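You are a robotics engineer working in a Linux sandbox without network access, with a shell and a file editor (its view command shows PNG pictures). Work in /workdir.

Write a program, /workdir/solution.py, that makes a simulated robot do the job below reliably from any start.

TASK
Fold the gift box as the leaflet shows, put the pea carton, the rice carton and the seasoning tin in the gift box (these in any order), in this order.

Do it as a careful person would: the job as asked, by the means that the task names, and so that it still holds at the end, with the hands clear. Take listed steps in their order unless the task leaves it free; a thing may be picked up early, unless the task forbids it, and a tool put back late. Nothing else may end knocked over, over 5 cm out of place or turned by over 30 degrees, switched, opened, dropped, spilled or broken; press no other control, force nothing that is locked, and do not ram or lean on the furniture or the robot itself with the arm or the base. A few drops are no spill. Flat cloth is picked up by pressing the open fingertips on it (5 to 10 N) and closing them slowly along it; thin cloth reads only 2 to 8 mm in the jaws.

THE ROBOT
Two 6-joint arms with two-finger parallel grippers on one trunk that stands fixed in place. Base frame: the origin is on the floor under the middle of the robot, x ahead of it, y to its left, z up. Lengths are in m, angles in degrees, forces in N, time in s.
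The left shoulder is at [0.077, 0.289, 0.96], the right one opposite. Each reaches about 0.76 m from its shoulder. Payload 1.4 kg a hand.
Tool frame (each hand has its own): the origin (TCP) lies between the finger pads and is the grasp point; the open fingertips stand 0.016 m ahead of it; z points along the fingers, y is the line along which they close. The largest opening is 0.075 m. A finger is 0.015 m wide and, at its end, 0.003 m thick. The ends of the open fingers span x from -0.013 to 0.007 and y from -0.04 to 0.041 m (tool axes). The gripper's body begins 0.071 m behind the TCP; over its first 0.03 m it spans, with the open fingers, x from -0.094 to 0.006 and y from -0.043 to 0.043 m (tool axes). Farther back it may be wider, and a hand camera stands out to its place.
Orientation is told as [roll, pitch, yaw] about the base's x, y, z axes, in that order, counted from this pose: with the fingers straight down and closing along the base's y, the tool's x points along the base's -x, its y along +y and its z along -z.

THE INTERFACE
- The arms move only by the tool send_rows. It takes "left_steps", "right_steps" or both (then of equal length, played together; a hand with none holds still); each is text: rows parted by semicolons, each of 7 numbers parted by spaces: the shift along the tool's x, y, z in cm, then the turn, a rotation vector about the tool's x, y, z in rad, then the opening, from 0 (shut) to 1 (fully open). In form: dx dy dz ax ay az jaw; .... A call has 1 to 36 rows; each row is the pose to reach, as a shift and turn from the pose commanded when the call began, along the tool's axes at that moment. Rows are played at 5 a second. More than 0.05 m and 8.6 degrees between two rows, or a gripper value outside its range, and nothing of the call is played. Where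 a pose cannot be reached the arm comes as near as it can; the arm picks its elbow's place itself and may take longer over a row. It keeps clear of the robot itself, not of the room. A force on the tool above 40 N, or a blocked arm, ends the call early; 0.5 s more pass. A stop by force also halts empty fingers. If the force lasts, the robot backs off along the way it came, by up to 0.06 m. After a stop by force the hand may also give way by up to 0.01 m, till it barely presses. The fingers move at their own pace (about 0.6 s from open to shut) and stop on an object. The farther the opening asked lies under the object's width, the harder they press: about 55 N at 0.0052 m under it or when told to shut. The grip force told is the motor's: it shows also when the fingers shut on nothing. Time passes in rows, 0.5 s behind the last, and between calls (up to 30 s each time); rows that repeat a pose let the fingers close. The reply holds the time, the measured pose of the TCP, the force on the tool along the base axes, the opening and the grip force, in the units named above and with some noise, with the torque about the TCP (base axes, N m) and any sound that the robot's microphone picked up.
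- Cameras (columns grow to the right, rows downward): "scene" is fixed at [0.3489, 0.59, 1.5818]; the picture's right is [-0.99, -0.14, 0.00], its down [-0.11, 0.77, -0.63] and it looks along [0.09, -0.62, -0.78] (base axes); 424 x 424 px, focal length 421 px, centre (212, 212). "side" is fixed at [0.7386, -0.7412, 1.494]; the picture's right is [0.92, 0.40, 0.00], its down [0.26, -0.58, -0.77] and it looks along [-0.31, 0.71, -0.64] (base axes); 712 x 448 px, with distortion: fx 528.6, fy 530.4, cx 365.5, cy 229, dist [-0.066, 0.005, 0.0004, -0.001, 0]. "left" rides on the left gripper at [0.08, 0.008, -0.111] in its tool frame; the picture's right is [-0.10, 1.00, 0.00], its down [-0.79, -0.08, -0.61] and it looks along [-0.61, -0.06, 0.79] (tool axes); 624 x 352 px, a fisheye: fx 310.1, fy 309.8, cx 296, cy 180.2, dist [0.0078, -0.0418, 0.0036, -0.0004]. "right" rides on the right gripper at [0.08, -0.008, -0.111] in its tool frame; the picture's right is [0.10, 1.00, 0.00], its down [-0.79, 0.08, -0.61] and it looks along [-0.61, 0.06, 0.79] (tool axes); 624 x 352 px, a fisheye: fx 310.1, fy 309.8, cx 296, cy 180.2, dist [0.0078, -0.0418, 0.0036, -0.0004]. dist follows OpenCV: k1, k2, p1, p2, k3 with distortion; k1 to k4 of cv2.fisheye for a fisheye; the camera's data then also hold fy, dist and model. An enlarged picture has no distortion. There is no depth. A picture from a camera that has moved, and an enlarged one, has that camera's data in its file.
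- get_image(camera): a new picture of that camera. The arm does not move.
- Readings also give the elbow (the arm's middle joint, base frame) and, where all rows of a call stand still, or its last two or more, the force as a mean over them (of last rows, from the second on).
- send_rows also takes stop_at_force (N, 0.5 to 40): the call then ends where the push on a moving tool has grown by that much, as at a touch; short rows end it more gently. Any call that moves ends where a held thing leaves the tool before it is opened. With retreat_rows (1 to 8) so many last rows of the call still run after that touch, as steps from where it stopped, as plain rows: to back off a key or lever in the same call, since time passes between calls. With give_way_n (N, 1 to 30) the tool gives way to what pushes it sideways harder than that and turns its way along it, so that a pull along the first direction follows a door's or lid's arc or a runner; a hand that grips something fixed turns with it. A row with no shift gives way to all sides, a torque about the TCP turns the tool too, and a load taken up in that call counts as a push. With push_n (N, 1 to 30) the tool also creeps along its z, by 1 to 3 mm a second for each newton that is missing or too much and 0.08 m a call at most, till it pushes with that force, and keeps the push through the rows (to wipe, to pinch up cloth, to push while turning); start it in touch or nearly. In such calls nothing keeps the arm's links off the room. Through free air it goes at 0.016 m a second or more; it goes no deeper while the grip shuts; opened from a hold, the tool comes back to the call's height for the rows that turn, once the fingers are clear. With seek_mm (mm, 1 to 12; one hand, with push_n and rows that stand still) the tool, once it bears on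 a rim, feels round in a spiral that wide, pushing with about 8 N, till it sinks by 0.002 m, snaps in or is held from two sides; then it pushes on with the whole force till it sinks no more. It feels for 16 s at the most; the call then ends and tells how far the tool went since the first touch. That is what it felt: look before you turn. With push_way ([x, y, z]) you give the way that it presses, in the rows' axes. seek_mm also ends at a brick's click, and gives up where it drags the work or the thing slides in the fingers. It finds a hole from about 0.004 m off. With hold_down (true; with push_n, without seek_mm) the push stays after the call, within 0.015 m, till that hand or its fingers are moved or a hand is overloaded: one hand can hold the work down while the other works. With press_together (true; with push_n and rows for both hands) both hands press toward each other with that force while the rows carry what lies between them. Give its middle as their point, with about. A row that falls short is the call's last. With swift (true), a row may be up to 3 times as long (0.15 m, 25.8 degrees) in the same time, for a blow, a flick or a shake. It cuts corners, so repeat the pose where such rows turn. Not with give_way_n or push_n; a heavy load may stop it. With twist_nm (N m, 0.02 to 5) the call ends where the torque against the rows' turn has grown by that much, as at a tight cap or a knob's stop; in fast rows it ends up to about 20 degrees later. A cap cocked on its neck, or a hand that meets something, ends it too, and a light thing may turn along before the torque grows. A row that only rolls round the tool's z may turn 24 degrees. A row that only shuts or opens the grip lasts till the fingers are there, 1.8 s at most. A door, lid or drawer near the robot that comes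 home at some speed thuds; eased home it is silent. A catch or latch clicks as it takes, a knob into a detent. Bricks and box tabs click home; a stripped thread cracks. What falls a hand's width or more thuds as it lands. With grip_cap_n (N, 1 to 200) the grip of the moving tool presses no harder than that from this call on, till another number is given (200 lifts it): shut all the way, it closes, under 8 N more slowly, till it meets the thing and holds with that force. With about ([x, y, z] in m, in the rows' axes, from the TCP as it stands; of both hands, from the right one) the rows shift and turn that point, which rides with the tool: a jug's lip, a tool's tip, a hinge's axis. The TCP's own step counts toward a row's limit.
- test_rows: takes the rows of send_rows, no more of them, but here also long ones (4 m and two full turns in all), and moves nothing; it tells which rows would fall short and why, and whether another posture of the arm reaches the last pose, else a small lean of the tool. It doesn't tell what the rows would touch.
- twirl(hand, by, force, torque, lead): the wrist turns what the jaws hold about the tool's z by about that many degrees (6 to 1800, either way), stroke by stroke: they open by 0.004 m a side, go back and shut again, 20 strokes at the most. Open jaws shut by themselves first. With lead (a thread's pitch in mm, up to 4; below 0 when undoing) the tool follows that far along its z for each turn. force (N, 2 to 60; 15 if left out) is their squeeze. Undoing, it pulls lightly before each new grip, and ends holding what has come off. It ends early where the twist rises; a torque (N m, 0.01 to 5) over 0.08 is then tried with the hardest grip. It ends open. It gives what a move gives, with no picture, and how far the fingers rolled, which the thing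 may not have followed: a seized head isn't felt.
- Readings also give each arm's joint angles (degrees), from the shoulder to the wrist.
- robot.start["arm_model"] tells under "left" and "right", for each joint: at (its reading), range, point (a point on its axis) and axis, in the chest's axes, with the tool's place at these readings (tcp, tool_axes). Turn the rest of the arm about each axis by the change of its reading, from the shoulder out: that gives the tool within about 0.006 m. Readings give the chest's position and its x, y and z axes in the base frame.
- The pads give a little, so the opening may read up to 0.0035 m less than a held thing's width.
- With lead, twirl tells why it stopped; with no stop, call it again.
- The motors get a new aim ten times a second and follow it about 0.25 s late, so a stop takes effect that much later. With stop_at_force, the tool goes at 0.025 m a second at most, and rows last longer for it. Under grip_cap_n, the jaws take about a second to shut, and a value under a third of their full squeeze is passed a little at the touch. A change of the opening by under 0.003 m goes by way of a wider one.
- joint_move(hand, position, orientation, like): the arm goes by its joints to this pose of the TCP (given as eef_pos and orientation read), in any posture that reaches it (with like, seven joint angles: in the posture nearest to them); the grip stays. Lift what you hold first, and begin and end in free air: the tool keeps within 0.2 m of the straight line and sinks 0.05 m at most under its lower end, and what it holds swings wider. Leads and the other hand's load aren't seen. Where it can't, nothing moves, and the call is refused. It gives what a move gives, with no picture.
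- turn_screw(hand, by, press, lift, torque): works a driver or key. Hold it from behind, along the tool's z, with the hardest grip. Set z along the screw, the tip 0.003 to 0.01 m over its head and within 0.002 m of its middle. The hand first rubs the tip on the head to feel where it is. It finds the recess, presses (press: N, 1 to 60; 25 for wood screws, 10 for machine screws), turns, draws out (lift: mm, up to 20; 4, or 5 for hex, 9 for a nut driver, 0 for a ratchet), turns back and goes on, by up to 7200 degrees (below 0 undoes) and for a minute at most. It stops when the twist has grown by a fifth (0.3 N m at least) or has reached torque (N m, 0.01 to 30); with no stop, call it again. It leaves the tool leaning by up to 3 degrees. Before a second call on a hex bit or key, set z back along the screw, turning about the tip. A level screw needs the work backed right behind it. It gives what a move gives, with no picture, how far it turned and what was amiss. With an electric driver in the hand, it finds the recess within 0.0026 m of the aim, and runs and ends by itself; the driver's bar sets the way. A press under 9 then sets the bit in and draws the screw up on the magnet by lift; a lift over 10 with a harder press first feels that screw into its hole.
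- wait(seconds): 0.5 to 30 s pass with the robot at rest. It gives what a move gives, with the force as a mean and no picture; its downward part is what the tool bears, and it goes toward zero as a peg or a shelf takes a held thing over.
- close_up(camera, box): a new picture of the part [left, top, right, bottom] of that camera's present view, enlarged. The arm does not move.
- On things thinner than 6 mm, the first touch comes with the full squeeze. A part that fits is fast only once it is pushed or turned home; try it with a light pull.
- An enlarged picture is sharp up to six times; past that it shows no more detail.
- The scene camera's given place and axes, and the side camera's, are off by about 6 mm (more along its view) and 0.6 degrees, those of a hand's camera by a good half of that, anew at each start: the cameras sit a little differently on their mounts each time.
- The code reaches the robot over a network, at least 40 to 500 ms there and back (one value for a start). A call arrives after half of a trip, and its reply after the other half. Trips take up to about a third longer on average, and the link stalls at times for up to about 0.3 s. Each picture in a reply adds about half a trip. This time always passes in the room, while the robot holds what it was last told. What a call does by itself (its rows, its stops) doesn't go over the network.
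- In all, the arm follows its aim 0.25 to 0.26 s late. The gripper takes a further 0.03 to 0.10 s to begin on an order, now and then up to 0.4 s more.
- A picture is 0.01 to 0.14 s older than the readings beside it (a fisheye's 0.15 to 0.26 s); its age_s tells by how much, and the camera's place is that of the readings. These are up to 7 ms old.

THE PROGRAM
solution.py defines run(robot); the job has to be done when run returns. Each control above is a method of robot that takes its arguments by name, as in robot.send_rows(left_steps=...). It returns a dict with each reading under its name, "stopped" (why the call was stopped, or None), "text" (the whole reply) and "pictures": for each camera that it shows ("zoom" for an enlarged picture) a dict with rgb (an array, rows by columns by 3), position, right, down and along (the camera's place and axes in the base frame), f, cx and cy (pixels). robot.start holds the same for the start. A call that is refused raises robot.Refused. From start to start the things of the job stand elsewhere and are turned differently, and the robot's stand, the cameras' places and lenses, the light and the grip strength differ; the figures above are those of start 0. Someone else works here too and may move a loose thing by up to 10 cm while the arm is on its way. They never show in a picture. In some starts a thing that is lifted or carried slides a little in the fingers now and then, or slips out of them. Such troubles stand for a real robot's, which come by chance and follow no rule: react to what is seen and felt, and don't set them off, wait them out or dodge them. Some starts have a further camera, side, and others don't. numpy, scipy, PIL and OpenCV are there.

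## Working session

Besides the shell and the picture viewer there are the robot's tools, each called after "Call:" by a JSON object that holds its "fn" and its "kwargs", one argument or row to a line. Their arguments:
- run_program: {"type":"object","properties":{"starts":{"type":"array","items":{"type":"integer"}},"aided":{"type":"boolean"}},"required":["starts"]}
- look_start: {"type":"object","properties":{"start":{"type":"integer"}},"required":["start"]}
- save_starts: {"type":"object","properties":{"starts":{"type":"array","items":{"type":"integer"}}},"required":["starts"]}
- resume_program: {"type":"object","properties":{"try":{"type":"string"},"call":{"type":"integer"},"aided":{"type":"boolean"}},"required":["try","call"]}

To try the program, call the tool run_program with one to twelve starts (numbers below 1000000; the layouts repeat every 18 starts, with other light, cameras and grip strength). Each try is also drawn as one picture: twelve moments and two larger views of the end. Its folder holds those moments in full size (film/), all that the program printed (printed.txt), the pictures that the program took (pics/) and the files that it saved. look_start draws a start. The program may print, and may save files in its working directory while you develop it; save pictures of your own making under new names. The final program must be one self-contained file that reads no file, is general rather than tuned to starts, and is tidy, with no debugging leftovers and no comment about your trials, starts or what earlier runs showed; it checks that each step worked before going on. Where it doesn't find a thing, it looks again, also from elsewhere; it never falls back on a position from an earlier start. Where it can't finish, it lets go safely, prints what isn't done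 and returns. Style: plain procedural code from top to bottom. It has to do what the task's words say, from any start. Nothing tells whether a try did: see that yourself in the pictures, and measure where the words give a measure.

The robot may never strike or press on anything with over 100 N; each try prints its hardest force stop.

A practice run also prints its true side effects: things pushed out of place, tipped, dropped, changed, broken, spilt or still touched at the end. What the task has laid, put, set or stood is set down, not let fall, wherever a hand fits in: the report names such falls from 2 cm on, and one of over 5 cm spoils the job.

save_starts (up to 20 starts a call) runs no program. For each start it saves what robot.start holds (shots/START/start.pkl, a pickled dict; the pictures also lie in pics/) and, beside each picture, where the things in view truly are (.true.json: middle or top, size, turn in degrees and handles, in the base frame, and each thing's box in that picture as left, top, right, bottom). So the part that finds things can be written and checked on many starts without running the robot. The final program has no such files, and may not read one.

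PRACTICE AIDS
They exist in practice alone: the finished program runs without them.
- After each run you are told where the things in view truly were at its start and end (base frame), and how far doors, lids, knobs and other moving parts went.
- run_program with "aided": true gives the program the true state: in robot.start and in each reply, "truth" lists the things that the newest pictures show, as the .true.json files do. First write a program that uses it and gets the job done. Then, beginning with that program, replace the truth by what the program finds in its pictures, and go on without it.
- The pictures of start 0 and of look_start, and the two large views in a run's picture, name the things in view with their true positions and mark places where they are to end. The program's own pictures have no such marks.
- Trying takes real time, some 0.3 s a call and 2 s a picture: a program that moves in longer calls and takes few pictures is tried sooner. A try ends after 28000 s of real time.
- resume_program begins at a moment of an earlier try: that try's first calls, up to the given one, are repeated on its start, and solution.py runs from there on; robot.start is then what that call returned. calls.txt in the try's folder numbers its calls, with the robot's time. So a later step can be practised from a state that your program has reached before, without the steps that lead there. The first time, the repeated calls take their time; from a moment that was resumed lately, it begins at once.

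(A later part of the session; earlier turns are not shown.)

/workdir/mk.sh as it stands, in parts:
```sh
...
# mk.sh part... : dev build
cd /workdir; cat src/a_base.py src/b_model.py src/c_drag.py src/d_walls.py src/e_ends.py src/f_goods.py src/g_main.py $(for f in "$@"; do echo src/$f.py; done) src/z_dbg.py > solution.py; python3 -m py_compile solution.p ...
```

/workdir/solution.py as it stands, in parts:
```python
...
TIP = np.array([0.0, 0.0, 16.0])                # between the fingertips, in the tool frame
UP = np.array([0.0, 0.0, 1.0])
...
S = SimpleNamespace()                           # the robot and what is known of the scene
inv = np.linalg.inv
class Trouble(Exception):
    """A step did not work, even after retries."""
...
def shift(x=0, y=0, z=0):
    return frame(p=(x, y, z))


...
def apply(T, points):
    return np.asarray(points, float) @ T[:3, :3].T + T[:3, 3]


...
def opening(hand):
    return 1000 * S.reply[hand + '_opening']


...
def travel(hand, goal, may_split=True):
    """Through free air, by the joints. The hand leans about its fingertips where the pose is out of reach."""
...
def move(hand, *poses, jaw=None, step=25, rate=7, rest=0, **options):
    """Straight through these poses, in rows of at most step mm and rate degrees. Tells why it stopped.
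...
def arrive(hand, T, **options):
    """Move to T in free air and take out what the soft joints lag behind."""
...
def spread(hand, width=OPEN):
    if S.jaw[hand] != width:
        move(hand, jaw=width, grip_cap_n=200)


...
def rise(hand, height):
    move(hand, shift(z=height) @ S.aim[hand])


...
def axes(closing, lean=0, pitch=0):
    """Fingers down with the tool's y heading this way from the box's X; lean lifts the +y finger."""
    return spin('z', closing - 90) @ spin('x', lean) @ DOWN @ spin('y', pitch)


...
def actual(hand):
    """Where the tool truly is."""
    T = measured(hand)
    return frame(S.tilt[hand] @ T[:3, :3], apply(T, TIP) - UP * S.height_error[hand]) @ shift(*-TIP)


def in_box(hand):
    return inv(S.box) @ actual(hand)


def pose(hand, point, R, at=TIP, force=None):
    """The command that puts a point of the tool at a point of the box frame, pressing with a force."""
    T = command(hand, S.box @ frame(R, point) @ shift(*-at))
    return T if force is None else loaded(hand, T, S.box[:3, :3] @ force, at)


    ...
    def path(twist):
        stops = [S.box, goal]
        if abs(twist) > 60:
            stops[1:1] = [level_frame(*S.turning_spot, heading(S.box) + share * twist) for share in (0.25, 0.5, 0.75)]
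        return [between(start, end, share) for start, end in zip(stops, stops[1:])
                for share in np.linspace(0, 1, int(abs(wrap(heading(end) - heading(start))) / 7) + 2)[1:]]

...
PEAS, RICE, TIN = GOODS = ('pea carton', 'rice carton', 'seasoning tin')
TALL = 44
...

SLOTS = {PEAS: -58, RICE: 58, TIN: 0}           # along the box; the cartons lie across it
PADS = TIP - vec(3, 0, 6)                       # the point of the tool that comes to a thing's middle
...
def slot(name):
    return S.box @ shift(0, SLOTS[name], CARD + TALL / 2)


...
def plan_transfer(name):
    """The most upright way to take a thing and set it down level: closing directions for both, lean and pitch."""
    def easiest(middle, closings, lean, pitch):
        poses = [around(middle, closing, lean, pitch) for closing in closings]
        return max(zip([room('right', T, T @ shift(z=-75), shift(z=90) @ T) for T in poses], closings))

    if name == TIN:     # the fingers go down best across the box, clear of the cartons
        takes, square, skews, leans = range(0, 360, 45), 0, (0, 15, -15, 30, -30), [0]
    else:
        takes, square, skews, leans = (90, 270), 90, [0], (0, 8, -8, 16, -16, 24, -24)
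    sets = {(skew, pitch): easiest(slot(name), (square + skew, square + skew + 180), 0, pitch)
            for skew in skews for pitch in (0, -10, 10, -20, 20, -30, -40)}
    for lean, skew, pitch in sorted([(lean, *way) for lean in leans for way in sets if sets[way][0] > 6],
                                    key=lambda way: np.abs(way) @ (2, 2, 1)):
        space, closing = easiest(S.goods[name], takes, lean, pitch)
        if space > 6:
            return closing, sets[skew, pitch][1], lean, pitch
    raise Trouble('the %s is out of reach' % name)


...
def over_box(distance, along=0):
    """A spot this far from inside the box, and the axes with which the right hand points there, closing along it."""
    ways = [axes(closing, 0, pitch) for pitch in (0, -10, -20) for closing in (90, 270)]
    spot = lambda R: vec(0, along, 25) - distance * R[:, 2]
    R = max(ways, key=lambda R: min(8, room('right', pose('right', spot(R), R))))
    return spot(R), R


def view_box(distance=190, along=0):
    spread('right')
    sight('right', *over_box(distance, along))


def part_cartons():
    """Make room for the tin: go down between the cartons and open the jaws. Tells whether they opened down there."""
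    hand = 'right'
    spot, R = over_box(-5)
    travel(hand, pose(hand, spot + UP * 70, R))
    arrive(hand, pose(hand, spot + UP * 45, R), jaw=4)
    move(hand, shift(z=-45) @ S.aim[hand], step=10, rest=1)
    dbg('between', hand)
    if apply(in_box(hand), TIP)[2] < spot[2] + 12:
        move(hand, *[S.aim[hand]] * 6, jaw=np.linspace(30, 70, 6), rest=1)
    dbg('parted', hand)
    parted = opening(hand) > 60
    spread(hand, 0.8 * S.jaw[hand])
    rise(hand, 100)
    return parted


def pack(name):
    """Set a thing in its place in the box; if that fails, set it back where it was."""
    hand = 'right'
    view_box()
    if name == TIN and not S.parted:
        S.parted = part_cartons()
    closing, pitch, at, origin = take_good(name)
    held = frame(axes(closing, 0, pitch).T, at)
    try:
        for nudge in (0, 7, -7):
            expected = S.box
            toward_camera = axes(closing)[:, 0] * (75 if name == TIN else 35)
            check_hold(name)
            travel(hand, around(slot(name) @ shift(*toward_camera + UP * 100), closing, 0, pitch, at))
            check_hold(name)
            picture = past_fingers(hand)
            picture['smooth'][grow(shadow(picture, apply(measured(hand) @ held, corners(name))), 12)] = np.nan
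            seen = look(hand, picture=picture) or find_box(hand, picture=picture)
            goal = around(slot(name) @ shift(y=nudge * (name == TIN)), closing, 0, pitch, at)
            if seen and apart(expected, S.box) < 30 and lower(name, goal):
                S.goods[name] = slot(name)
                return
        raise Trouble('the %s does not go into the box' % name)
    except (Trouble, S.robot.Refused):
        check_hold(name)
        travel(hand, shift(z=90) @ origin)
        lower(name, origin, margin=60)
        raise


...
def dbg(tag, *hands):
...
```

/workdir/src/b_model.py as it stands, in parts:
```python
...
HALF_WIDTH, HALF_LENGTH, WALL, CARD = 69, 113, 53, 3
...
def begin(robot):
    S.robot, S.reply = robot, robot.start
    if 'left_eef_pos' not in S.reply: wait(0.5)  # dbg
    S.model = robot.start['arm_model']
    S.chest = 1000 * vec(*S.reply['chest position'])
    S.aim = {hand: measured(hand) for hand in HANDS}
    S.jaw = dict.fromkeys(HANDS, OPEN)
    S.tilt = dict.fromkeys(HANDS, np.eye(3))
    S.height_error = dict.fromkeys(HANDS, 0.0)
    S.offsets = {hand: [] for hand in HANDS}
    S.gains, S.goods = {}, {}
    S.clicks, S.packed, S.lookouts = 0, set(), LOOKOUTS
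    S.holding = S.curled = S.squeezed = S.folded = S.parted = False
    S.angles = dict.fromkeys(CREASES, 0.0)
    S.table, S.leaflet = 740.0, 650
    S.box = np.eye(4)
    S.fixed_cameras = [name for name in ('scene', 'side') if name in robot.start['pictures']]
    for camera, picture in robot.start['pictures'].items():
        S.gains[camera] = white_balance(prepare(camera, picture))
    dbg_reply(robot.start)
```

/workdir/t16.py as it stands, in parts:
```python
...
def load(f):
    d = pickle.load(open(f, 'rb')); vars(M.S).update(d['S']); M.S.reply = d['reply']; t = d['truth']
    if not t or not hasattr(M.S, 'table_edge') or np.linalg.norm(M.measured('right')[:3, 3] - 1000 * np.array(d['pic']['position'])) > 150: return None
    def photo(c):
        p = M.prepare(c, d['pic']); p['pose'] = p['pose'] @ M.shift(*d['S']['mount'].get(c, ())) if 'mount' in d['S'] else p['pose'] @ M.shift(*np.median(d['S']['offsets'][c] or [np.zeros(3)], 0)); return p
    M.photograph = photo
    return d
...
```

View /tmp/m83.png

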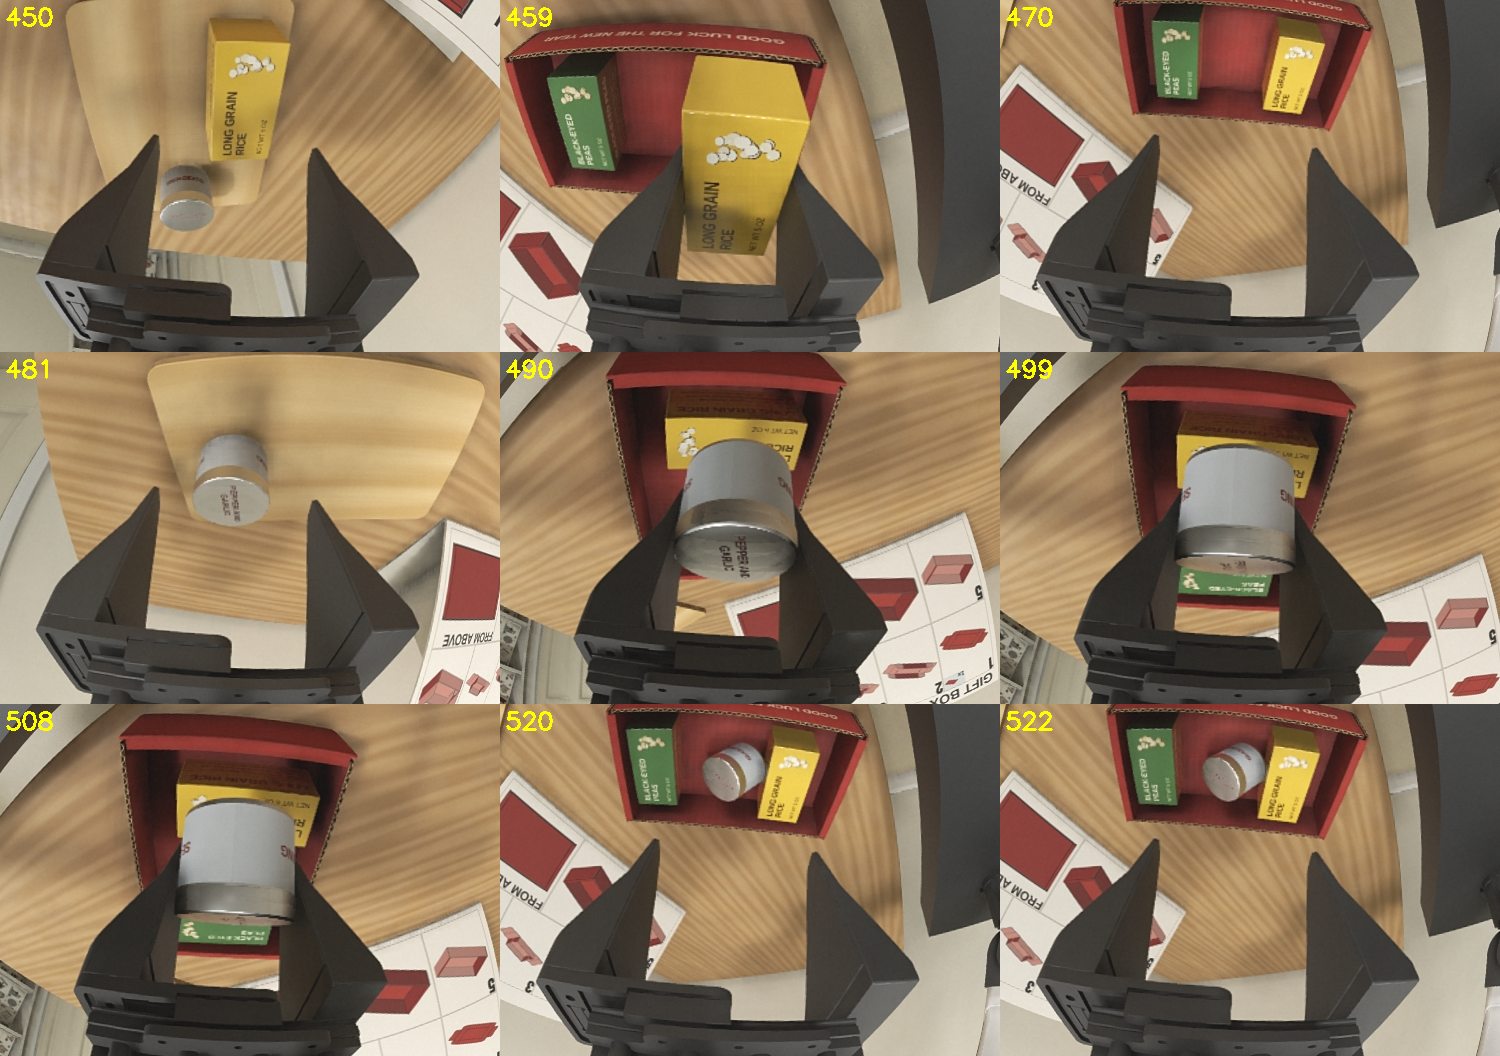

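```bash
cd /workdir && python3 - <<'E'
p='src/f_goods.py'; s=open(p).read()
def swap(a,b):
    global s
    assert s.count(a)==1,a
    s=s.replace(a,b)
old=s[s.index("    if name == TIN:     # the fingers go down best"):s.index("    raise Trouble('the %s is out of reach'")]
swap(old,'''    takes, leans = (range(0, 360, 45), [0]) if name == TIN else ((90, 270), (0, 8, -8, 16, -16, 24, -24))
    sets = {pitch: easiest(slot(name), (90, 270), 0, pitch) for pitch in (0, -10, 10, -20, 20, -30, -40)}
    for lean, pitch in sorted([(lean, pitch) for lean in leans for pitch in sets if sets[pitch][0] > 6],
                              key=lambda way: np.abs(way) @ (2, 1)):
        space, closing = easiest(S.goods[name], takes, lean, pitch)
        if space > 6:
            return closing, sets[pitch][1], lean, pitch
''')
swap("SLOTS = {PEAS: -58, RICE: 58, TIN: 0}           # along the box; the cartons lie across it",
     "SLOTS = {PEAS: -58, RICE: 58, TIN: 0}           # along the box; the cartons lie across it")
swap("shift(0, SLOTS[name], CARD + TALL / 2)","shift(0, S.slots[name], CARD + TALL / 2)")
old=s[s.index("def part_cartons"):s.index("def pack(")]
swap(old,'''def part_cartons():
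    """Make room for the tin by opening the jaws between the cartons. Tells whether they opened down there."""
    hand = 'right'
    spot, R = over_box(-5)
    travel(hand, pose(hand, spot + UP * 70, R))
    arrive(hand, pose(hand, spot + UP * 45, R), jaw=4)
    move(hand, shift(z=-45) @ S.aim[hand], step=10, rest=1)
    dbg('between', hand)
    if apply(in_box(hand), TIP)[2] < spot[2] + 12:
        move(hand, *[S.aim[hand]] * 6, jaw=np.linspace(30, 74, 6), rest=1)
    dbg('parted', hand)
    parted, gap = opening(hand) > 60, apply(actual(hand), TIP)
    spread(hand, 0.8 * S.jaw[hand])
    rise(hand, 100)
    view_box()          # the box may slide along with a carton; the gap stays where the hand was
    S.slots[TIN] = np.clip(apply(inv(S.box), gap)[1], -15, 15)
    dbg('gap at %.1f' % S.slots[TIN])
    return parted


''')
swap("""            toward_camera = axes(closing)[:, 0] * (75 if name == TIN else 35)
""","""            toward_camera = axes(closing)[:, 0] * 35
""")
open(p,'w').write(s)
p='src/b_model.py'; s=open(p).read()
swap("S.gains, S.goods = {}, {}","S.gains, S.goods, S.slots = {}, {}, dict(SLOTS)")
open(p,'w').write(s)
E
./mk.sh; cat > t21.py <<'E'
import pickle,glob,re,os,numpy as np
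os.chdir('/tmp'); import sys; sys.path.insert(0,'/workdir')
import solution as Z
done=set()
for d in sorted(glob.glob('/workdir/runs/0[67]*_start*'),reverse=True):
    n=int(d.split('start')[1])%18
    if n in done or not os.path.exists(d+'/log.txt'): continue
    m=re.findall(r'plan seas.*\((.*)\)\n(?:.*\n)*?.*good(\d+) seas',open(d+'/log.txt').read())
    if not m: continue
    p=pickle.load(open(d+'/good%03d.pkl'%int(m[0][1]),'rb')); done.add(n)
    vars(Z.S).update(p['S']); Z.S.reply=p['reply']; Z.S.slots=dict(Z.SLOTS)
    base=Z.S.goods[Z.TIN].copy(); out=[]
    for dx,dy in ((0,0),(70,0),(0,-90),(50,-50),(-70,0)):
        Z.S.goods[Z.TIN]=Z.shift(dx,dy)@base
        try: out.append(Z.plan_transfer(Z.TIN))
        except Z.Trouble: out.append('NONE')
    print(n,base[:2,3].round(),'old',m[0][0],'new',out)
E
python3 t21.py | sed 's/np.int64//g'
```

```text
11 [ 571. -277.] old 90, 0, 0, -20 new [(90, 90, 0, -20), (90, 90, 0, -30), (90, 90, 0, -20), (90, 90, 0, -30), (90, 90, 0, -10)]
0 [ 515. -182.] old 225, 0, 0, 0 new [(135, 90, 0, -10), (90, 90, 0, -30), (90, 90, 0, -10), (90, 90, 0, -20), (135, 90, 0, -10)]
9 [ 599. -290.] old 90, 0, 0, -20 new [(90, 90, 0, -20), (90, 90, 0, -40), (90, 90, 0, -20), (90, 90, 0, -30), (90, 90, 0, -10)]
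4 [ 286. -120.] old 135, 0, 0, -10 new [(135, 90, 0, -10), (90, 90, 0, -10), (135, 90, 0, -10), (90, 90, 0, -10), (180, 90, 0, -30)]
3 [ 492. -197.] old 135, 165, 0, -30 new [(90, 90, 0, -20), (90, 90, 0, -20), (90, 90, 0, -20), (90, 90, 0, -20), (135, 90, 0, -20)]
14 [ 604. -236.] old 90, 180, 0, -20 new [(90, 90, 0, -20), (90, 90, 0, -40), (90, 90, 0, -20), (90, 90, 0, -30), (90, 90, 0, -10)]
17 [ 342. -236.] old 0, 180, 0, 0 new [(90, 90, 0, -10), (90, 90, 0, -10), (45, 90, 0, -10), (90, 90, 0, -10), (135, 90, 0, -10)]
16 [473. -93.] old 225, 195, 0, 10 new [(135, 90, 0, -20), (135, 90, 0, -20), (135, 90, 0, -20), (135, 90, 0, -20), (135, 90, 0, -20)]
15 [531.  -6.] old 135, 150, 0, -30 new [(135, 90, 0, -30), (135, 90, 0, -40), (135, 90, 0, -20), (135, 90, 0, -30), (135, 90, 0, -20)]
13 [ 505. -237.] old 180, 180, 0, 0 new [(90, 90, 0, -10), (90, 90, 0, -20), (90, 90, 0, -10), (90, 90, 0, -10), (90, 90, 0, -10)]
12 [ 421. -113.] old 0, 195, 0, 20 new [(90, 90, 0, -20), (90, 90, 0, -20), (90, 90, 0, -20), (90, 90, 0, -20), (135, 90, 0, -20)]
5 [ 401. -243.] old 180, 195, 0, 10 new [(90, 90, 0, -20), (90, 90, 0, -20), (45, 90, 0, -20), (90, 90, 0, -20), (135, 90, 0, -20)]
10 [ 425. -153.] old 45, 180, 0, 10 new [(135, 90, 0, -20), (90, 90, 0, -20), (135, 90, 0, -20), (90, 90, 0, -20), (180, 90, 0, -20)]
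8 [ 527. -138.] old 0, 180, 0, 0 new [(90, 90, 0, -10), (90, 90, 0, -30), (90, 90, 0, -10), (90, 90, 0, -20), (90, 90, 0, -10)]
7 [ 581. -255.] old 90, 0, 0, -20 new [(90, 90, 0, -20), (90, 90, 0, -30), (90, 90, 0, -20), (90, 90, 0, -30), (90, 90, 0, -10)]
6 [ 547. -308.] old 0, 195, 0, 0 new [(90, 90, 0, -10), (90, 90, 0, -30), (90, 90, 0, -10), (90, 90, 0, -20), (90, 90, 0, -10)]
2 [ 400. -106.] old 45, -15, 0, 0 new [(135, 90, 0, -10), (135, 90, 0, -10), (135, 90, 0, -10), (135, 90, 0, -10), (180, 90, 0, -10)]
1 [ 490. -363.] old 0, 180, 0, 0 new [(90, 90, 0, -10), (90, 90, 0, -10), (45, 90, 0, -10), (90, 90, 0, -10), (90, 90, 0, -10)]
```

Call:
{"fn": "run_program", "kwargs": {
  "starts": [63,83,57,51,64,71],
  "aided": true
}}

```text
start 63: the program ran to its end; ended at 748 s after 481 calls; force stops 1, the hardest at 40 N; side effects: none; picture: runs/073_start63/film.png
truly, at the start (base frame, m): gift box middle [0.386, 0.311, 0.741], turned 68.0 degrees; pea carton middle [0.518, -0.198, 0.772], turned 111.0 degrees; gift box inside top [0.382, 0.313, 0.743], turned 68.0 degrees; rice carton middle [0.596, -0.167, 0.772], turned 111.0 degrees; seasoning tin middle [0.599, -0.291, 0.772], turned 21.0 degrees; gift box left wall top middle [0.321, 0.154, 0.741], turned to 0.0 degrees (shut 90.0, open 0.0); gift box left outer wall middle [0.333, 0.182, 0.741], turned to 0.0 degrees (shut 90.0, open 0.0); gift box left inner wall middle [0.31, 0.127, 0.741], turned to 0.0 degrees (shut 90.0, open 0.0); gift box left back ear middle [0.245, 0.217, 0.741], turned to 0.0 degrees (shut 90.0, open 0.0); gift box left front ear middle [0.42, 0.145, 0.741], turned to 0.0 degrees (shut 90.0, open 0.0); gift box back wall middle [0.298, 0.348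, 0.741], turned to 0.0 degrees (shut 90.0, open 0.0); gift box front wall middle [0.474, 0.275, 0.741], turned to 0.0 degrees (shut 90.0, open 0.0); gift box right outer wall middle [0.44, 0.441, 0.741], turned to 0.0 degrees (shut 90.0, open 0.0); maple board middle [0.575, -0.227, 0.745], turned 21.0 degrees; gift box right back ear middle [0.353, 0.477, 0.741], turned to 0.0 degrees (shut 90.0, open 0.0); gift box right front ear middle [0.527, 0.405, 0.741], turned to 0.0 degrees (shut 90.0, open 0.0)
truly, at the end (base frame, m): gift box middle [0.344, 0.081, 0.741], turned -35.0 degrees; pea carton middle [0.398, 0.046, 0.765], turned -126.0 degrees; gift box inside top [0.347, 0.085, 0.743], turned -35.0 degrees; rice carton middle [0.286, 0.126, 0.765], turned -124.0 degrees; seasoning tin middle [0.333, 0.077, 0.765], turned 89.0 degrees; gift box left back ear middle [0.276, 0.176, 0.767], turned to 89.6 degrees (shut 90.0, open 0.0); gift box left wall top middle [0.254, 0.144, 0.795], turned to 87.4 degrees (shut 90.0, open 0.0); maple board middle [0.575, -0.227, 0.745], turned 21.0 degrees; gift box left outer wall middle [0.251, 0.146, 0.768], turned to 89.5 degrees (shut 90.0, open 0.0); gift box back wall middle [0.384, 0.138, 0.768], turned to 89.8 degrees (shut 90.0, open 0.0); gift box left inner wall middle [0.257, 0.142, 0.769], turned to 91.8 degrees (shut 90.0, open 0.0); gift box right front ear middle [0.413, -0.013, 0.767], turned to 89.6 degrees (shut 90.0, open 0.0); gift box right wall top middle [0.435, 0.019, 0.795], turned to 88.4 degrees (shut 90.0, open 0.0); gift box front wall middle [0.305, 0.025, 0.768], turned to 89.7 degrees (shut 90.0, open 0.0); gift box left front ear middle [0.232, 0.113, 0.767], turned to 89.6 degrees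 (shut 90.0, open 0.0); gift box right outer wall middle [0.438, 0.017, 0.768], turned to 89.5 degrees (shut 90.0, open 0.0)
truly, parts that move: gift box left wall top turns from 90 (shut) to 0 (open) degrees: 0 at the start, -0.1 to 99.7 on the way, 87.4 at the end; gift box left outer wall turns from 90 (shut) to 0 (open) degrees: 0 at the start, -0.1 to 90.6 on the way, 89.5 at the end; gift box left inner wall turns from 90 (shut) to 0 (open) degrees: 0 at the start, -0.1 to 111.1 on the way, 91.8 at the end; gift box left back ear turns from 90 (shut) to 0 (open) degrees: 0 at the start, -6.4 to 155.3 on the way, 89.6 at the end; gift box left front ear turns from 90 (shut) to 0 (open) degrees: 0 at the start, -58 to 146.5 on the way, 89.6 at the end; gift box back wall turns from 90 (shut) to 0 (open) degrees: 0 at the start, 0 to 139.1 on the way, 89.8 at the end; gift box front wall turns from 90 (shut) to 0 (open) degrees: 0 at the start, -0.3 to 156.3 on the way, 89.7 at the end; gift box right outer wall turns from 90 (shut) to 0 (open) degrees: 0 at the start, 0 to 90.6 on the way, 89.5 at the end

start 83: the program ran to its end; ended at 805 s after 451 calls; force stops 0; side effects: none; picture: runs/073_start83/film.png
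truly, at the start (base frame, m): gift box middle [0.455, 0.202, 0.741], turned -99.0 degrees; pea carton middle [0.445, -0.312, 0.772], turned 178.0 degrees; gift box inside top [0.459, 0.201, 0.743], turned -99.0 degrees; rice carton middle [0.448, -0.228, 0.772], turned 178.0 degrees; seasoning tin middle [0.563, -0.274, 0.772], turned 88.0 degrees; gift box right front ear middle [0.34, 0.077, 0.741], turned to 0.0 degrees (shut 90.0, open 0.0); gift box front wall middle [0.36, 0.216, 0.741], turned to 0.0 degrees (shut 90.0, open 0.0); gift box right outer wall middle [0.433, 0.064, 0.741], turned to 0.0 degrees (shut 90.0, open 0.0); gift box right wall top middle [0.429, 0.034, 0.741], turned to 0.0 degrees (shut 90.0, open 0.0); gift box right inner wall middle [0.424, 0.005, 0.741], turned to 0.0 degrees (shut 90.0, open 0.0); gift box right back ear middle [0.527, 0.049, 0.741], turned to 0.0 degrees (shut 90.0, open 0.0); gift box back wall middle [0.549, 0.187, 0.741], turned to 0.0 degrees (shut 90.0, open 0.0); gift box left front ear middle [0.383, 0.355, 0.741], turned to 0.0 degrees (shut 90.0, open 0.0); gift box left outer wall middle [0.476, 0.34, 0.741], turned to 0.0 degrees (shut 90.0, open 0.0); gift box left wall top middle [0.48, 0.37, 0.741], turned to 0.0 degrees (shut 90.0, open 0.0); gift box left inner wall middle [0.485, 0.399, 0.741], turned to 0.0 degrees (shut 90.0, open 0.0)
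truly, at the end (base frame, m): gift box middle [0.351, 0.074, 0.741], turned 145.0 degrees; pea carton middle [0.407, 0.036, 0.765], turned -129.0 degrees; gift box inside top [0.349, 0.071, 0.743], turned 145.0 degrees; rice carton middle [0.295, 0.112, 0.765], turned -124.0 degrees; seasoning tin middle [0.349, 0.072, 0.765], turned 137.0 degrees; maple board middle [0.495, -0.272, 0.745], turned 88.0 degrees; gift box right front ear middle [0.283, 0.168, 0.767], turned to 89.6 degrees (shut 90.0, open 0.0); gift box right wall top middle [0.261, 0.137, 0.795], turned to 88.5 degrees (shut 90.0, open 0.0); gift box left back ear middle [0.419, -0.021, 0.768], turned to 89.6 degrees (shut 90.0, open 0.0); gift box right outer wall middle [0.258, 0.139, 0.768], turned to 89.5 degrees (shut 90.0, open 0.0); gift box right inner wall middle [0.264, 0.135, 0.769], turned to 90.7 degrees (shut 90.0, open 0.0); gift box front wall middle [0.39, 0.131, 0.768], turned to 89.9 degrees (shut 90.0, open 0.0); gift box back wall middle [0.311, 0.016, 0.768], turned to 87.2 degrees (shut 90.0, open 0.0); gift box left wall top middle [0.441, 0.011, 0.795], turned to 89.1 degrees (shut 90.0, open 0.0); gift box left outer wall middle [0.444, 0.009, 0.768], turned to 89.5 degrees (shut 90.0, open 0.0); gift box left inner wall middle [0.438, 0.013, 0.769], turned to 90.1 degrees (shut 90.0, open 0.0)
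truly, parts that move: gift box right front ear turns from 90 (shut) to 0 (open) degrees: 0 at the start, -3.2 to 158.1 on the way, 89.6 at the end; gift box front wall turns from 90 (shut) to 0 (open) degrees: 0 at the start, -0.1 to 137 on the way, 89.9 at the end; gift box right outer wall turns from 90 (shut) to 0 (open) degrees: 0 at the start, -1.9 to 90.6 on the way, 89.5 at the end; gift box right wall top turns from 90 (shut) to 0 (open) degrees: 0 at the start, -0.1 to 98.5 on the way, 88.5 at the end; gift box right inner wall turns from 90 (shut) to 0 (open) degrees: 0 at the start, 0 to 110.3 on the way, 90.7 at the end; gift box right back ear turns from 90 (shut) to 0 (open) degrees: 0 at the start, -62.4 to 148.3 on the way, 89.6 at the end; gift box back wall turns from 90 (shut) to 0 (open) degrees: 0 at the start, 0 to 157.7 on the way, 87.2 at the end; gift box left front ear turns from 90 (shut) to 0 (open) degrees: 0 at the start, -3.2 to 148.9 on the way, 89.6 at the end

start 57: the program ran to its end; ended at 661 s after 442 calls; force stops 0; side effects: none; picture: runs/073_start57/film.png
truly, at the start (base frame, m): gift box middle [0.391, 0.289, 0.741], turned 118.0 degrees; pea carton middle [0.395, -0.123, 0.772], turned 123.0 degrees; gift box inside top [0.388, 0.287, 0.743], turned 118.0 degrees; rice carton middle [0.465, -0.077, 0.772], turned 123.0 degrees; seasoning tin middle [0.494, -0.197, 0.772], turned 33.0 degrees; gift box back wall middle [0.306, 0.244, 0.741], turned to 0.0 degrees (shut 90.0, open 0.0); gift box left back ear middle [0.373, 0.12, 0.741], turned to 0.0 degrees (shut 90.0, open 0.0); gift box left outer wall middle [0.456, 0.165, 0.741], turned to 0.0 degrees (shut 90.0, open 0.0); gift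 box right back ear middle [0.242, 0.37, 0.741], turned to 0.0 degrees (shut 90.0, open 0.0); gift box left wall top middle [0.47, 0.138, 0.741], turned to 0.0 degrees (shut 90.0, open 0.0); gift box right outer wall middle [0.326, 0.413, 0.741], turned to 0.0 degrees (shut 90.0, open 0.0); gift box front wall middle [0.476, 0.333, 0.741], turned to 0.0 degrees (shut 90.0, open 0.0); gift box left inner wall middle [0.483, 0.112, 0.741], turned to 0.0 degrees (shut 90.0, open 0.0); gift box right wall top middle [0.312, 0.439, 0.741], turned to 0.0 degrees (shut 90.0, open 0.0); gift box left front ear middle [0.54, 0.208, 0.741], turned to 0.0 degrees (shut 90.0, open 0.0); gift box right inner wall middle [0.299, 0.465, 0.741], turned to 0.0 degrees (shut 90.0, open 0.0)
truly, at the end (base frame, m): gift box middle [0.351, 0.133, 0.741], turned 149.0 degrees; pea carton middle [0.411, 0.096, 0.765], turned -119.0 degrees; gift box inside top [0.349, 0.129, 0.743], turned 149.0 degrees; rice carton middle [0.292, 0.17, 0.765], turned -125.0 degrees; seasoning tin middle [0.349, 0.13, 0.765], turned 78.0 degrees; gift box right front ear middle [0.276, 0.222, 0.767], turned to 89.6 degrees (shut 90.0, open 0.0); gift box right wall top middle [0.256, 0.189, 0.795], turned to 85.0 degrees (shut 90.0, open 0.0); maple board middle [0.457, -0.14, 0.745], turned 33.0 degrees; gift box front wall middle [0.386, 0.192, 0.768], turned to 90.2 degrees (shut 90.0, open 0.0); gift box right outer wall middle [0.253, 0.191, 0.768], turned to 89.5 degrees (shut 90.0, open 0.0); gift box right inner wall middle [0.26, 0.187, 0.769], turned to 94.2 degrees (shut 90.0, open 0.0); gift box right back ear middle [0.237, 0.156, 0.767], turned to 89.6 degrees (shut 90.0, open 0.0); gift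 box left front ear middle [0.465, 0.109, 0.767], turned to 89.6 degrees (shut 90.0, open 0.0); gift box back wall middle [0.316, 0.073, 0.768], turned to 88.8 degrees (shut 90.0, open 0.0); gift box left wall top middle [0.446, 0.077, 0.795], turned to 88.0 degrees (shut 90.0, open 0.0); gift box left back ear middle [0.426, 0.043, 0.767], turned to 89.6 degrees (shut 90.0, open 0.0)
truly, parts that move: gift box back wall turns from 90 (shut) to 0 (open) degrees: 0 at the start, 0 to 154.2 on the way, 88.8 at the end; gift box left back ear turns from 90 (shut) to 0 (open) degrees: 0 at the start, -51 to 145.2 on the way, 89.6 at the end; gift box left outer wall turns from 90 (shut) to 0 (open) degrees: 0 at the start, 0 to 90.6 on the way, 89.5 at the end; gift box right back ear turns from 90 (shut) to 0 (open) degrees: 0 at the start, -51 to 145.2 on the way, 89.6 at the end; gift box left wall top turns from 90 (shut) to 0 (open) degrees: 0 at the start, 0 to 99.3 on the way, 88 at the end; gift box right outer wall turns from 90 (shut) to 0 (open) degrees: 0 at the start, -2 to 90.6 on the way, 89.5 at the end; gift box front wall turns from 90 (shut) to 0 (open) degrees: 0 at the start, 0 to 141.3 on the way, 90.2 at the end; gift box left inner wall turns from 90 (shut) to 0 (open) degrees: 0 at the start, 0 to 110.5 on the way, 91.2 at the end

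start 51: the program ran to its end; ended at 709 s after 447 calls; force stops 0; side effects: none; picture: runs/073_start51/film.png
truly, at the start (base frame, m): gift box middle [0.433, 0.377, 0.741], turned -113.0 degrees; pea carton middle [0.482, -0.122, 0.772], turned -132.0 degrees; gift box inside top [0.436, 0.375, 0.743], turned -113.0 degrees; rice carton middle [0.42, -0.066, 0.772], turned -132.0 degrees; seasoning tin middle [0.528, -0.008, 0.772], turned 138.0 degrees; gift box right front ear middle [0.29, 0.285, 0.741], turned to 0.0 degrees (shut 90.0, open 0.0); gift box right outer wall middle [0.377, 0.248, 0.741], turned to 0.0 degrees (shut 90.0, open 0.0); gift box right wall top middle [0.365, 0.221, 0.741], turned to 0.0 degrees (shut 90.0, open 0.0); gift box right inner wall middle [0.354, 0.194, 0.741], turned to 0.0 degrees (shut 90.0, open 0.0); gift box front wall middle [0.345, 0.415, 0.741], turned to 0.0 degrees (shut 90.0, open 0.0); gift box right back ear middle [0.463, 0.21, 0.741], turned to 0.0 degrees (shut 90.0, open 0.0); gift box back wall middle [0.52, 0.339, 0.741], turned to 0.0 degrees (shut 90.0, open 0.0); gift box left front ear middle [0.402, 0.543, 0.741], turned to 0.0 degrees (shut 90.0, open 0.0); gift box left outer wall middle [0.488, 0.505, 0.741], turned to 0.0 degrees (shut 90.0, open 0.0); gift box left wall top middle [0.5, 0.533, 0.741], turned to 0.0 degrees (shut 90.0, open 0.0); gift box left back ear middle [0.575, 0.468, 0.741], turned to 0.0 degrees (shut 90.0, open 0.0)
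truly, at the end (base frame, m): gift box middle [0.353, 0.172, 0.741], turned 147.0 degrees; pea carton middle [0.409, 0.13, 0.765], turned -122.0 degrees; gift box inside top [0.351, 0.169, 0.743], turned 147.0 degrees; rice carton middle [0.301, 0.214, 0.765], turned -128.0 degrees; seasoning tin middle [0.355, 0.168, 0.765], turned 146.0 degrees; gift box right front ear middle [0.281, 0.264, 0.766], turned to 89.6 degrees (shut 90.0, open 0.0); gift box right wall top middle [0.26, 0.232, 0.795], turned to 87.3 degrees (shut 90.0, open 0.0); gift box right outer wall middle [0.258, 0.234, 0.768], turned to 89.5 degrees (shut 90.0, open 0.0); gift box front wall middle [0.39, 0.23, 0.768], turned to 91.3 degrees (shut 90.0, open 0.0); gift box right inner wall middle [0.264, 0.23, 0.769], turned to 91.9 degrees (shut 90.0, open 0.0); gift box right back ear middle [0.239, 0.199, 0.768], turned to 89.6 degrees (shut 90.0, open 0.0); maple board middle [0.483, -0.059, 0.745], turned 138.0 degrees; gift box back wall middle [0.315, 0.114, 0.768], turned to 88.6 degrees (shut 90.0, open 0.0); gift box left front ear middle [0.466, 0.144, 0.766], turned to 89.6 degrees (shut 90.0, open 0.0); gift box left wall top middle [0.446, 0.113, 0.795], turned to 90.1 degrees (shut 90.0, open 0.0); gift box left inner wall middle [0.442, 0.115, 0.768], turned to 89.2 degrees (shut 90.0, open 0.0)
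truly, parts that move: gift box right front ear turns from 90 (shut) to 0 (open) degrees: 0 at the start, -3.4 to 150.1 on the way, 89.6 at the end; gift box right outer wall turns from 90 (shut) to 0 (open) degrees: 0 at the start, -1.9 to 90.5 on the way, 89.5 at the end; gift box right wall top turns from 90 (shut) to 0 (open) degrees: 0 at the start, -0.1 to 99.9 on the way, 87.3 at the end; gift box right inner wall turns from 90 (shut) to 0 (open) degrees: 0 at the start, 0 to 105.1 on the way, 91.9 at the end; gift box front wall turns from 90 (shut) to 0 (open) degrees: 0 at the start, 0 to 137.1 on the way, 91.3 at the end; gift box right back ear turns from 90 (shut) to 0 (open) degrees: 0 at the start, -64.8 to 145.4 on the way, 89.6 at the end; gift box back wall turns from 90 (shut) to 0 (open) degrees: 0 at the start, 0 to 158.5 on the way, 88.6 at the end; gift box left front ear turns from 90 (shut) to 0 (open) degrees: 0 at the start, -3.4 to 147.1 on the way, 89.6 at the end

start 64: the program ran to its end; ended at 751 s after 435 calls; force stops 0; side effects: none; picture: runs/073_start64/film.png
truly, at the start (base frame, m): gift box middle [0.432, 0.185, 0.741], turned -105.0 degrees; pea carton middle [0.536, -0.172, 0.772], turned -31.0 degrees; gift box inside top [0.436, 0.184, 0.743], turned -105.0 degrees; rice carton middle [0.492, -0.244, 0.772], turned -31.0 degrees; seasoning tin middle [0.415, -0.148, 0.772], turned -121.0 degrees; gift box right front ear middle [0.304, 0.074, 0.741], turned to 0.0 degrees (shut 90.0, open 0.0); gift box front wall middle [0.34, 0.21, 0.741], turned to 0.0 degrees (shut 90.0, open 0.0); gift box right outer wall middle [0.396, 0.05, 0.741], turned to 0.0 degrees (shut 90.0, open 0.0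); gift box right wall top middle [0.388, 0.021, 0.741], turned to 0.0 degrees (shut 90.0, open 0.0); gift box right inner wall middle [0.38, -0.007, 0.741], turned to 0.0 degrees (shut 90.0, open 0.0); gift box right back ear middle [0.487, 0.025, 0.741], turned to 0.0 degrees (shut 90.0, open 0.0); gift box back wall middle [0.524, 0.16, 0.741], turned to 0.0 degrees (shut 90.0, open 0.0); gift box left front ear middle [0.377, 0.346, 0.741], turned to 0.0 degrees (shut 90.0, open 0.0); gift box left outer wall middle [0.468, 0.321, 0.741], turned to 0.0 degrees (shut 90.0, open 0.0); gift box left wall top middle [0.476, 0.349, 0.741], turned to 0.0 degrees (shut 90.0, open 0.0); gift box left back ear middle [0.56, 0.297, 0.741], turned to 0.0 degrees (shut 90.0, open 0.0)
truly, at the end (base frame, m): gift box middle [0.411, 0.086, 0.741], turned 149.0 degrees; pea carton middle [0.468, 0.041, 0.765], turned 59.0 degrees; gift box inside top [0.409, 0.082, 0.743], turned 149.0 degrees; rice carton middle [0.352, 0.112, 0.765], turned 60.0 degrees; seasoning tin middle [0.412, 0.081, 0.765], turned -85.0 degrees; maple board middle [0.473, -0.183, 0.745], turned -121.0 degrees; gift box right front ear middle [0.337, 0.176, 0.769], turned to 89.6 degrees (shut 90.0, open 0.0); gift box right wall top middle [0.316, 0.142, 0.795], turned to 87.1 degrees (shut 90.0, open 0.0); gift box right outer wall middle [0.314, 0.143, 0.768], turned to 89.5 degrees (shut 90.0, open 0.0); gift box right inner wall middle [0.32, 0.14, 0.769], turned to 92.1 degrees (shut 90.0, open 0.0); gift box front wall middle [0.447, 0.146, 0.768], turned to 86.4 degrees (shut 90.0, open 0.0); gift box right back ear middle [0.297, 0.109, 0.766], turned to 89.6 degrees (shut 90.0, open 0.0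); gift box back wall middle [0.376, 0.027, 0.768], turned to 90.6 degrees (shut 90.0, open 0.0); gift box left back ear middle [0.487, -0.003, 0.766], turned to 89.6 degrees (shut 90.0, open 0.0); gift box left wall top middle [0.506, 0.03, 0.795], turned to 86.8 degrees (shut 90.0, open 0.0); gift box left inner wall middle [0.503, 0.031, 0.769], turned to 92.4 degrees (shut 90.0, open 0.0)
truly, parts that move: gift box right front ear turns from 90 (shut) to 0 (open) degrees: 0 at the start, -8.8 to 148.8 on the way, 89.6 at the end; gift box front wall turns from 90 (shut) to 0 (open) degrees: 0 at the start, -0.1 to 140.6 on the way, 86.4 at the end; gift box right outer wall turns from 90 (shut) to 0 (open) degrees: 0 at the start, -1.9 to 90.6 on the way, 89.5 at the end; gift box right wall top turns from 90 (shut) to 0 (open) degrees: 0 at the start, -0.1 to 99.4 on the way, 87.1 at the end; gift box right inner wall turns from 90 (shut) to 0 (open) degrees: 0 at the start, -0.1 to 111.2 on the way, 92.1 at the end; gift box right back ear turns from 90 (shut) to 0 (open) degrees: 0 at the start, -50.1 to 144.7 on the way, 89.6 at the end; gift box back wall turns from 90 (shut) to 0 (open) degrees: 0 at the start, 0 to 154 on the way, 90.6 at the end; gift box left front ear turns from 90 (shut) to 0 (open) degrees: 0 at the start, -8.8 to 148.2 on the way, 89.6 at the end

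start 71: the program ran to its end; ended at 695 s after 431 calls; force stops 1, the hardest at 40 N; side effects: none; picture: runs/073_start71/film.png
truly, at the start (base frame, m): gift box middle [0.411, 0.215, 0.741], turned -118.0 degrees; pea carton middle [0.328, -0.114, 0.772], turned 72.0 degrees; gift box inside top [0.414, 0.213, 0.743], turned -118.0 degrees; rice carton middle [0.408, -0.14, 0.772], turned 72.0 degrees; seasoning tin middle [0.332, -0.237, 0.772], turned -18.0 degrees; maple board middle [0.353, -0.172, 0.745], turned -18.0 degrees; gift box right front ear middle [0.262, 0.134, 0.741], turned to 0.0 degrees (shut 90.0, open 0.0); gift box right outer wall middle [0.346, 0.091, 0.741], turned to 0.0 degrees (shut 90.0, open 0.0); gift box right wall top middle [0.332, 0.064, 0.741], turned to 0.0 degrees (shut 90.0, open 0.0); gift box front wall middle [0.326, 0.259, 0.741], turned to 0.0 degrees (shut 90.0, open 0.0); gift box right inner wall middle [0.318, 0.038, 0.741], turned to 0.0 degrees (shut 90.0, open 0.0); gift box right back ear middle [0.429, 0.046, 0.741], turned to 0.0 degrees (shut 90.0, open 0.0); gift box back wall middle [0.496, 0.17, 0.741], turned to 0.0 degrees (shut 90.0, open 0.0); gift box left front ear middle [0.393, 0.383, 0.741], turned to 0.0 degrees (shut 90.0, open 0.0); gift box left outer wall middle [0.476, 0.339, 0.741], turned to 0.0 degrees (shut 90.0, open 0.0); gift box left wall top middle [0.49, 0.365, 0.741], turned to 0.0 degrees (shut 90.0, open 0.0)
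truly, at the end (base frame, m): gift box middle [0.343, 0.094, 0.741], turned 150.0 degrees; pea carton middle [0.404, 0.061, 0.765], turned 61.0 degrees; gift box inside top [0.341, 0.091, 0.743], turned 150.0 degrees; rice carton middle [0.288, 0.13, 0.765], turned 60.0 degrees; seasoning tin middle [0.343, 0.088, 0.765], turned 24.0 degrees; maple board middle [0.353, -0.172, 0.745], turned -18.0 degrees; gift box right front ear middle [0.266, 0.182, 0.768], turned to 89.6 degrees (shut 90.0, open 0.0); gift box right wall top middle [0.247, 0.149, 0.795], turned to 88.5 degrees (shut 90.0, open 0.0); gift box front wall middle [0.377, 0.155, 0.768], turned to 88.4 degrees (shut 90.0, open 0.0); gift box right outer wall middle [0.244, 0.15, 0.768], turned to 89.5 degrees (shut 90.0, open 0.0); gift box right inner wall middle [0.25, 0.147, 0.769], turned to 90.7 degrees (shut 90.0, open 0.0); gift box left back ear middle [0.42, 0.007, 0.767], turned to 89.6 degrees (shut 90.0, open 0.0); gift box right back ear middle [0.228, 0.115, 0.767], turned to 89.6 degrees (shut 90.0, open 0.0); gift box back wall middle [0.309, 0.034, 0.768], turned to 89.8 degrees (shut 90.0, open 0.0); gift box left wall top middle [0.439, 0.04, 0.795], turned to 86.7 degrees (shut 90.0, open 0.0); gift box left outer wall middle [0.441, 0.038, 0.768], turned to 89.5 degrees (shut 90.0, open 0.0)
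truly, parts that move: gift box right front ear turns from 90 (shut) to 0 (open) degrees: 0 at the start, -4.8 to 144 on the way, 89.6 at the end; gift box right outer wall turns from 90 (shut) to 0 (open) degrees: 0 at the start, -0.4 to 90.6 on the way, 89.5 at the end; gift box right wall top turns from 90 (shut) to 0 (open) degrees: 0 at the start, -0.2 to 99.1 on the way, 88.5 at the end; gift box front wall turns from 90 (shut) to 0 (open) degrees: 0 at the start, 0 to 138.1 on the way, 88.4 at the end; gift box right inner wall turns from 90 (shut) to 0 (open) degrees: 0 at the start, -0.1 to 111.1 on the way, 90.7 at the end; gift box right back ear turns from 90 (shut) to 0 (open) degrees: 0 at the start, -63.4 to 140.1 on the way, 89.6 at the end; gift box back wall turns from 90 (shut) to 0 (open) degrees: 0 at the start, 0 to 158.1 on the way, 89.8 at the end; gift box left front ear turns from 90 (shut) to 0 (open) degrees: 0 at the start, -4.8 to 145 on the way, 89.6 at the end
```

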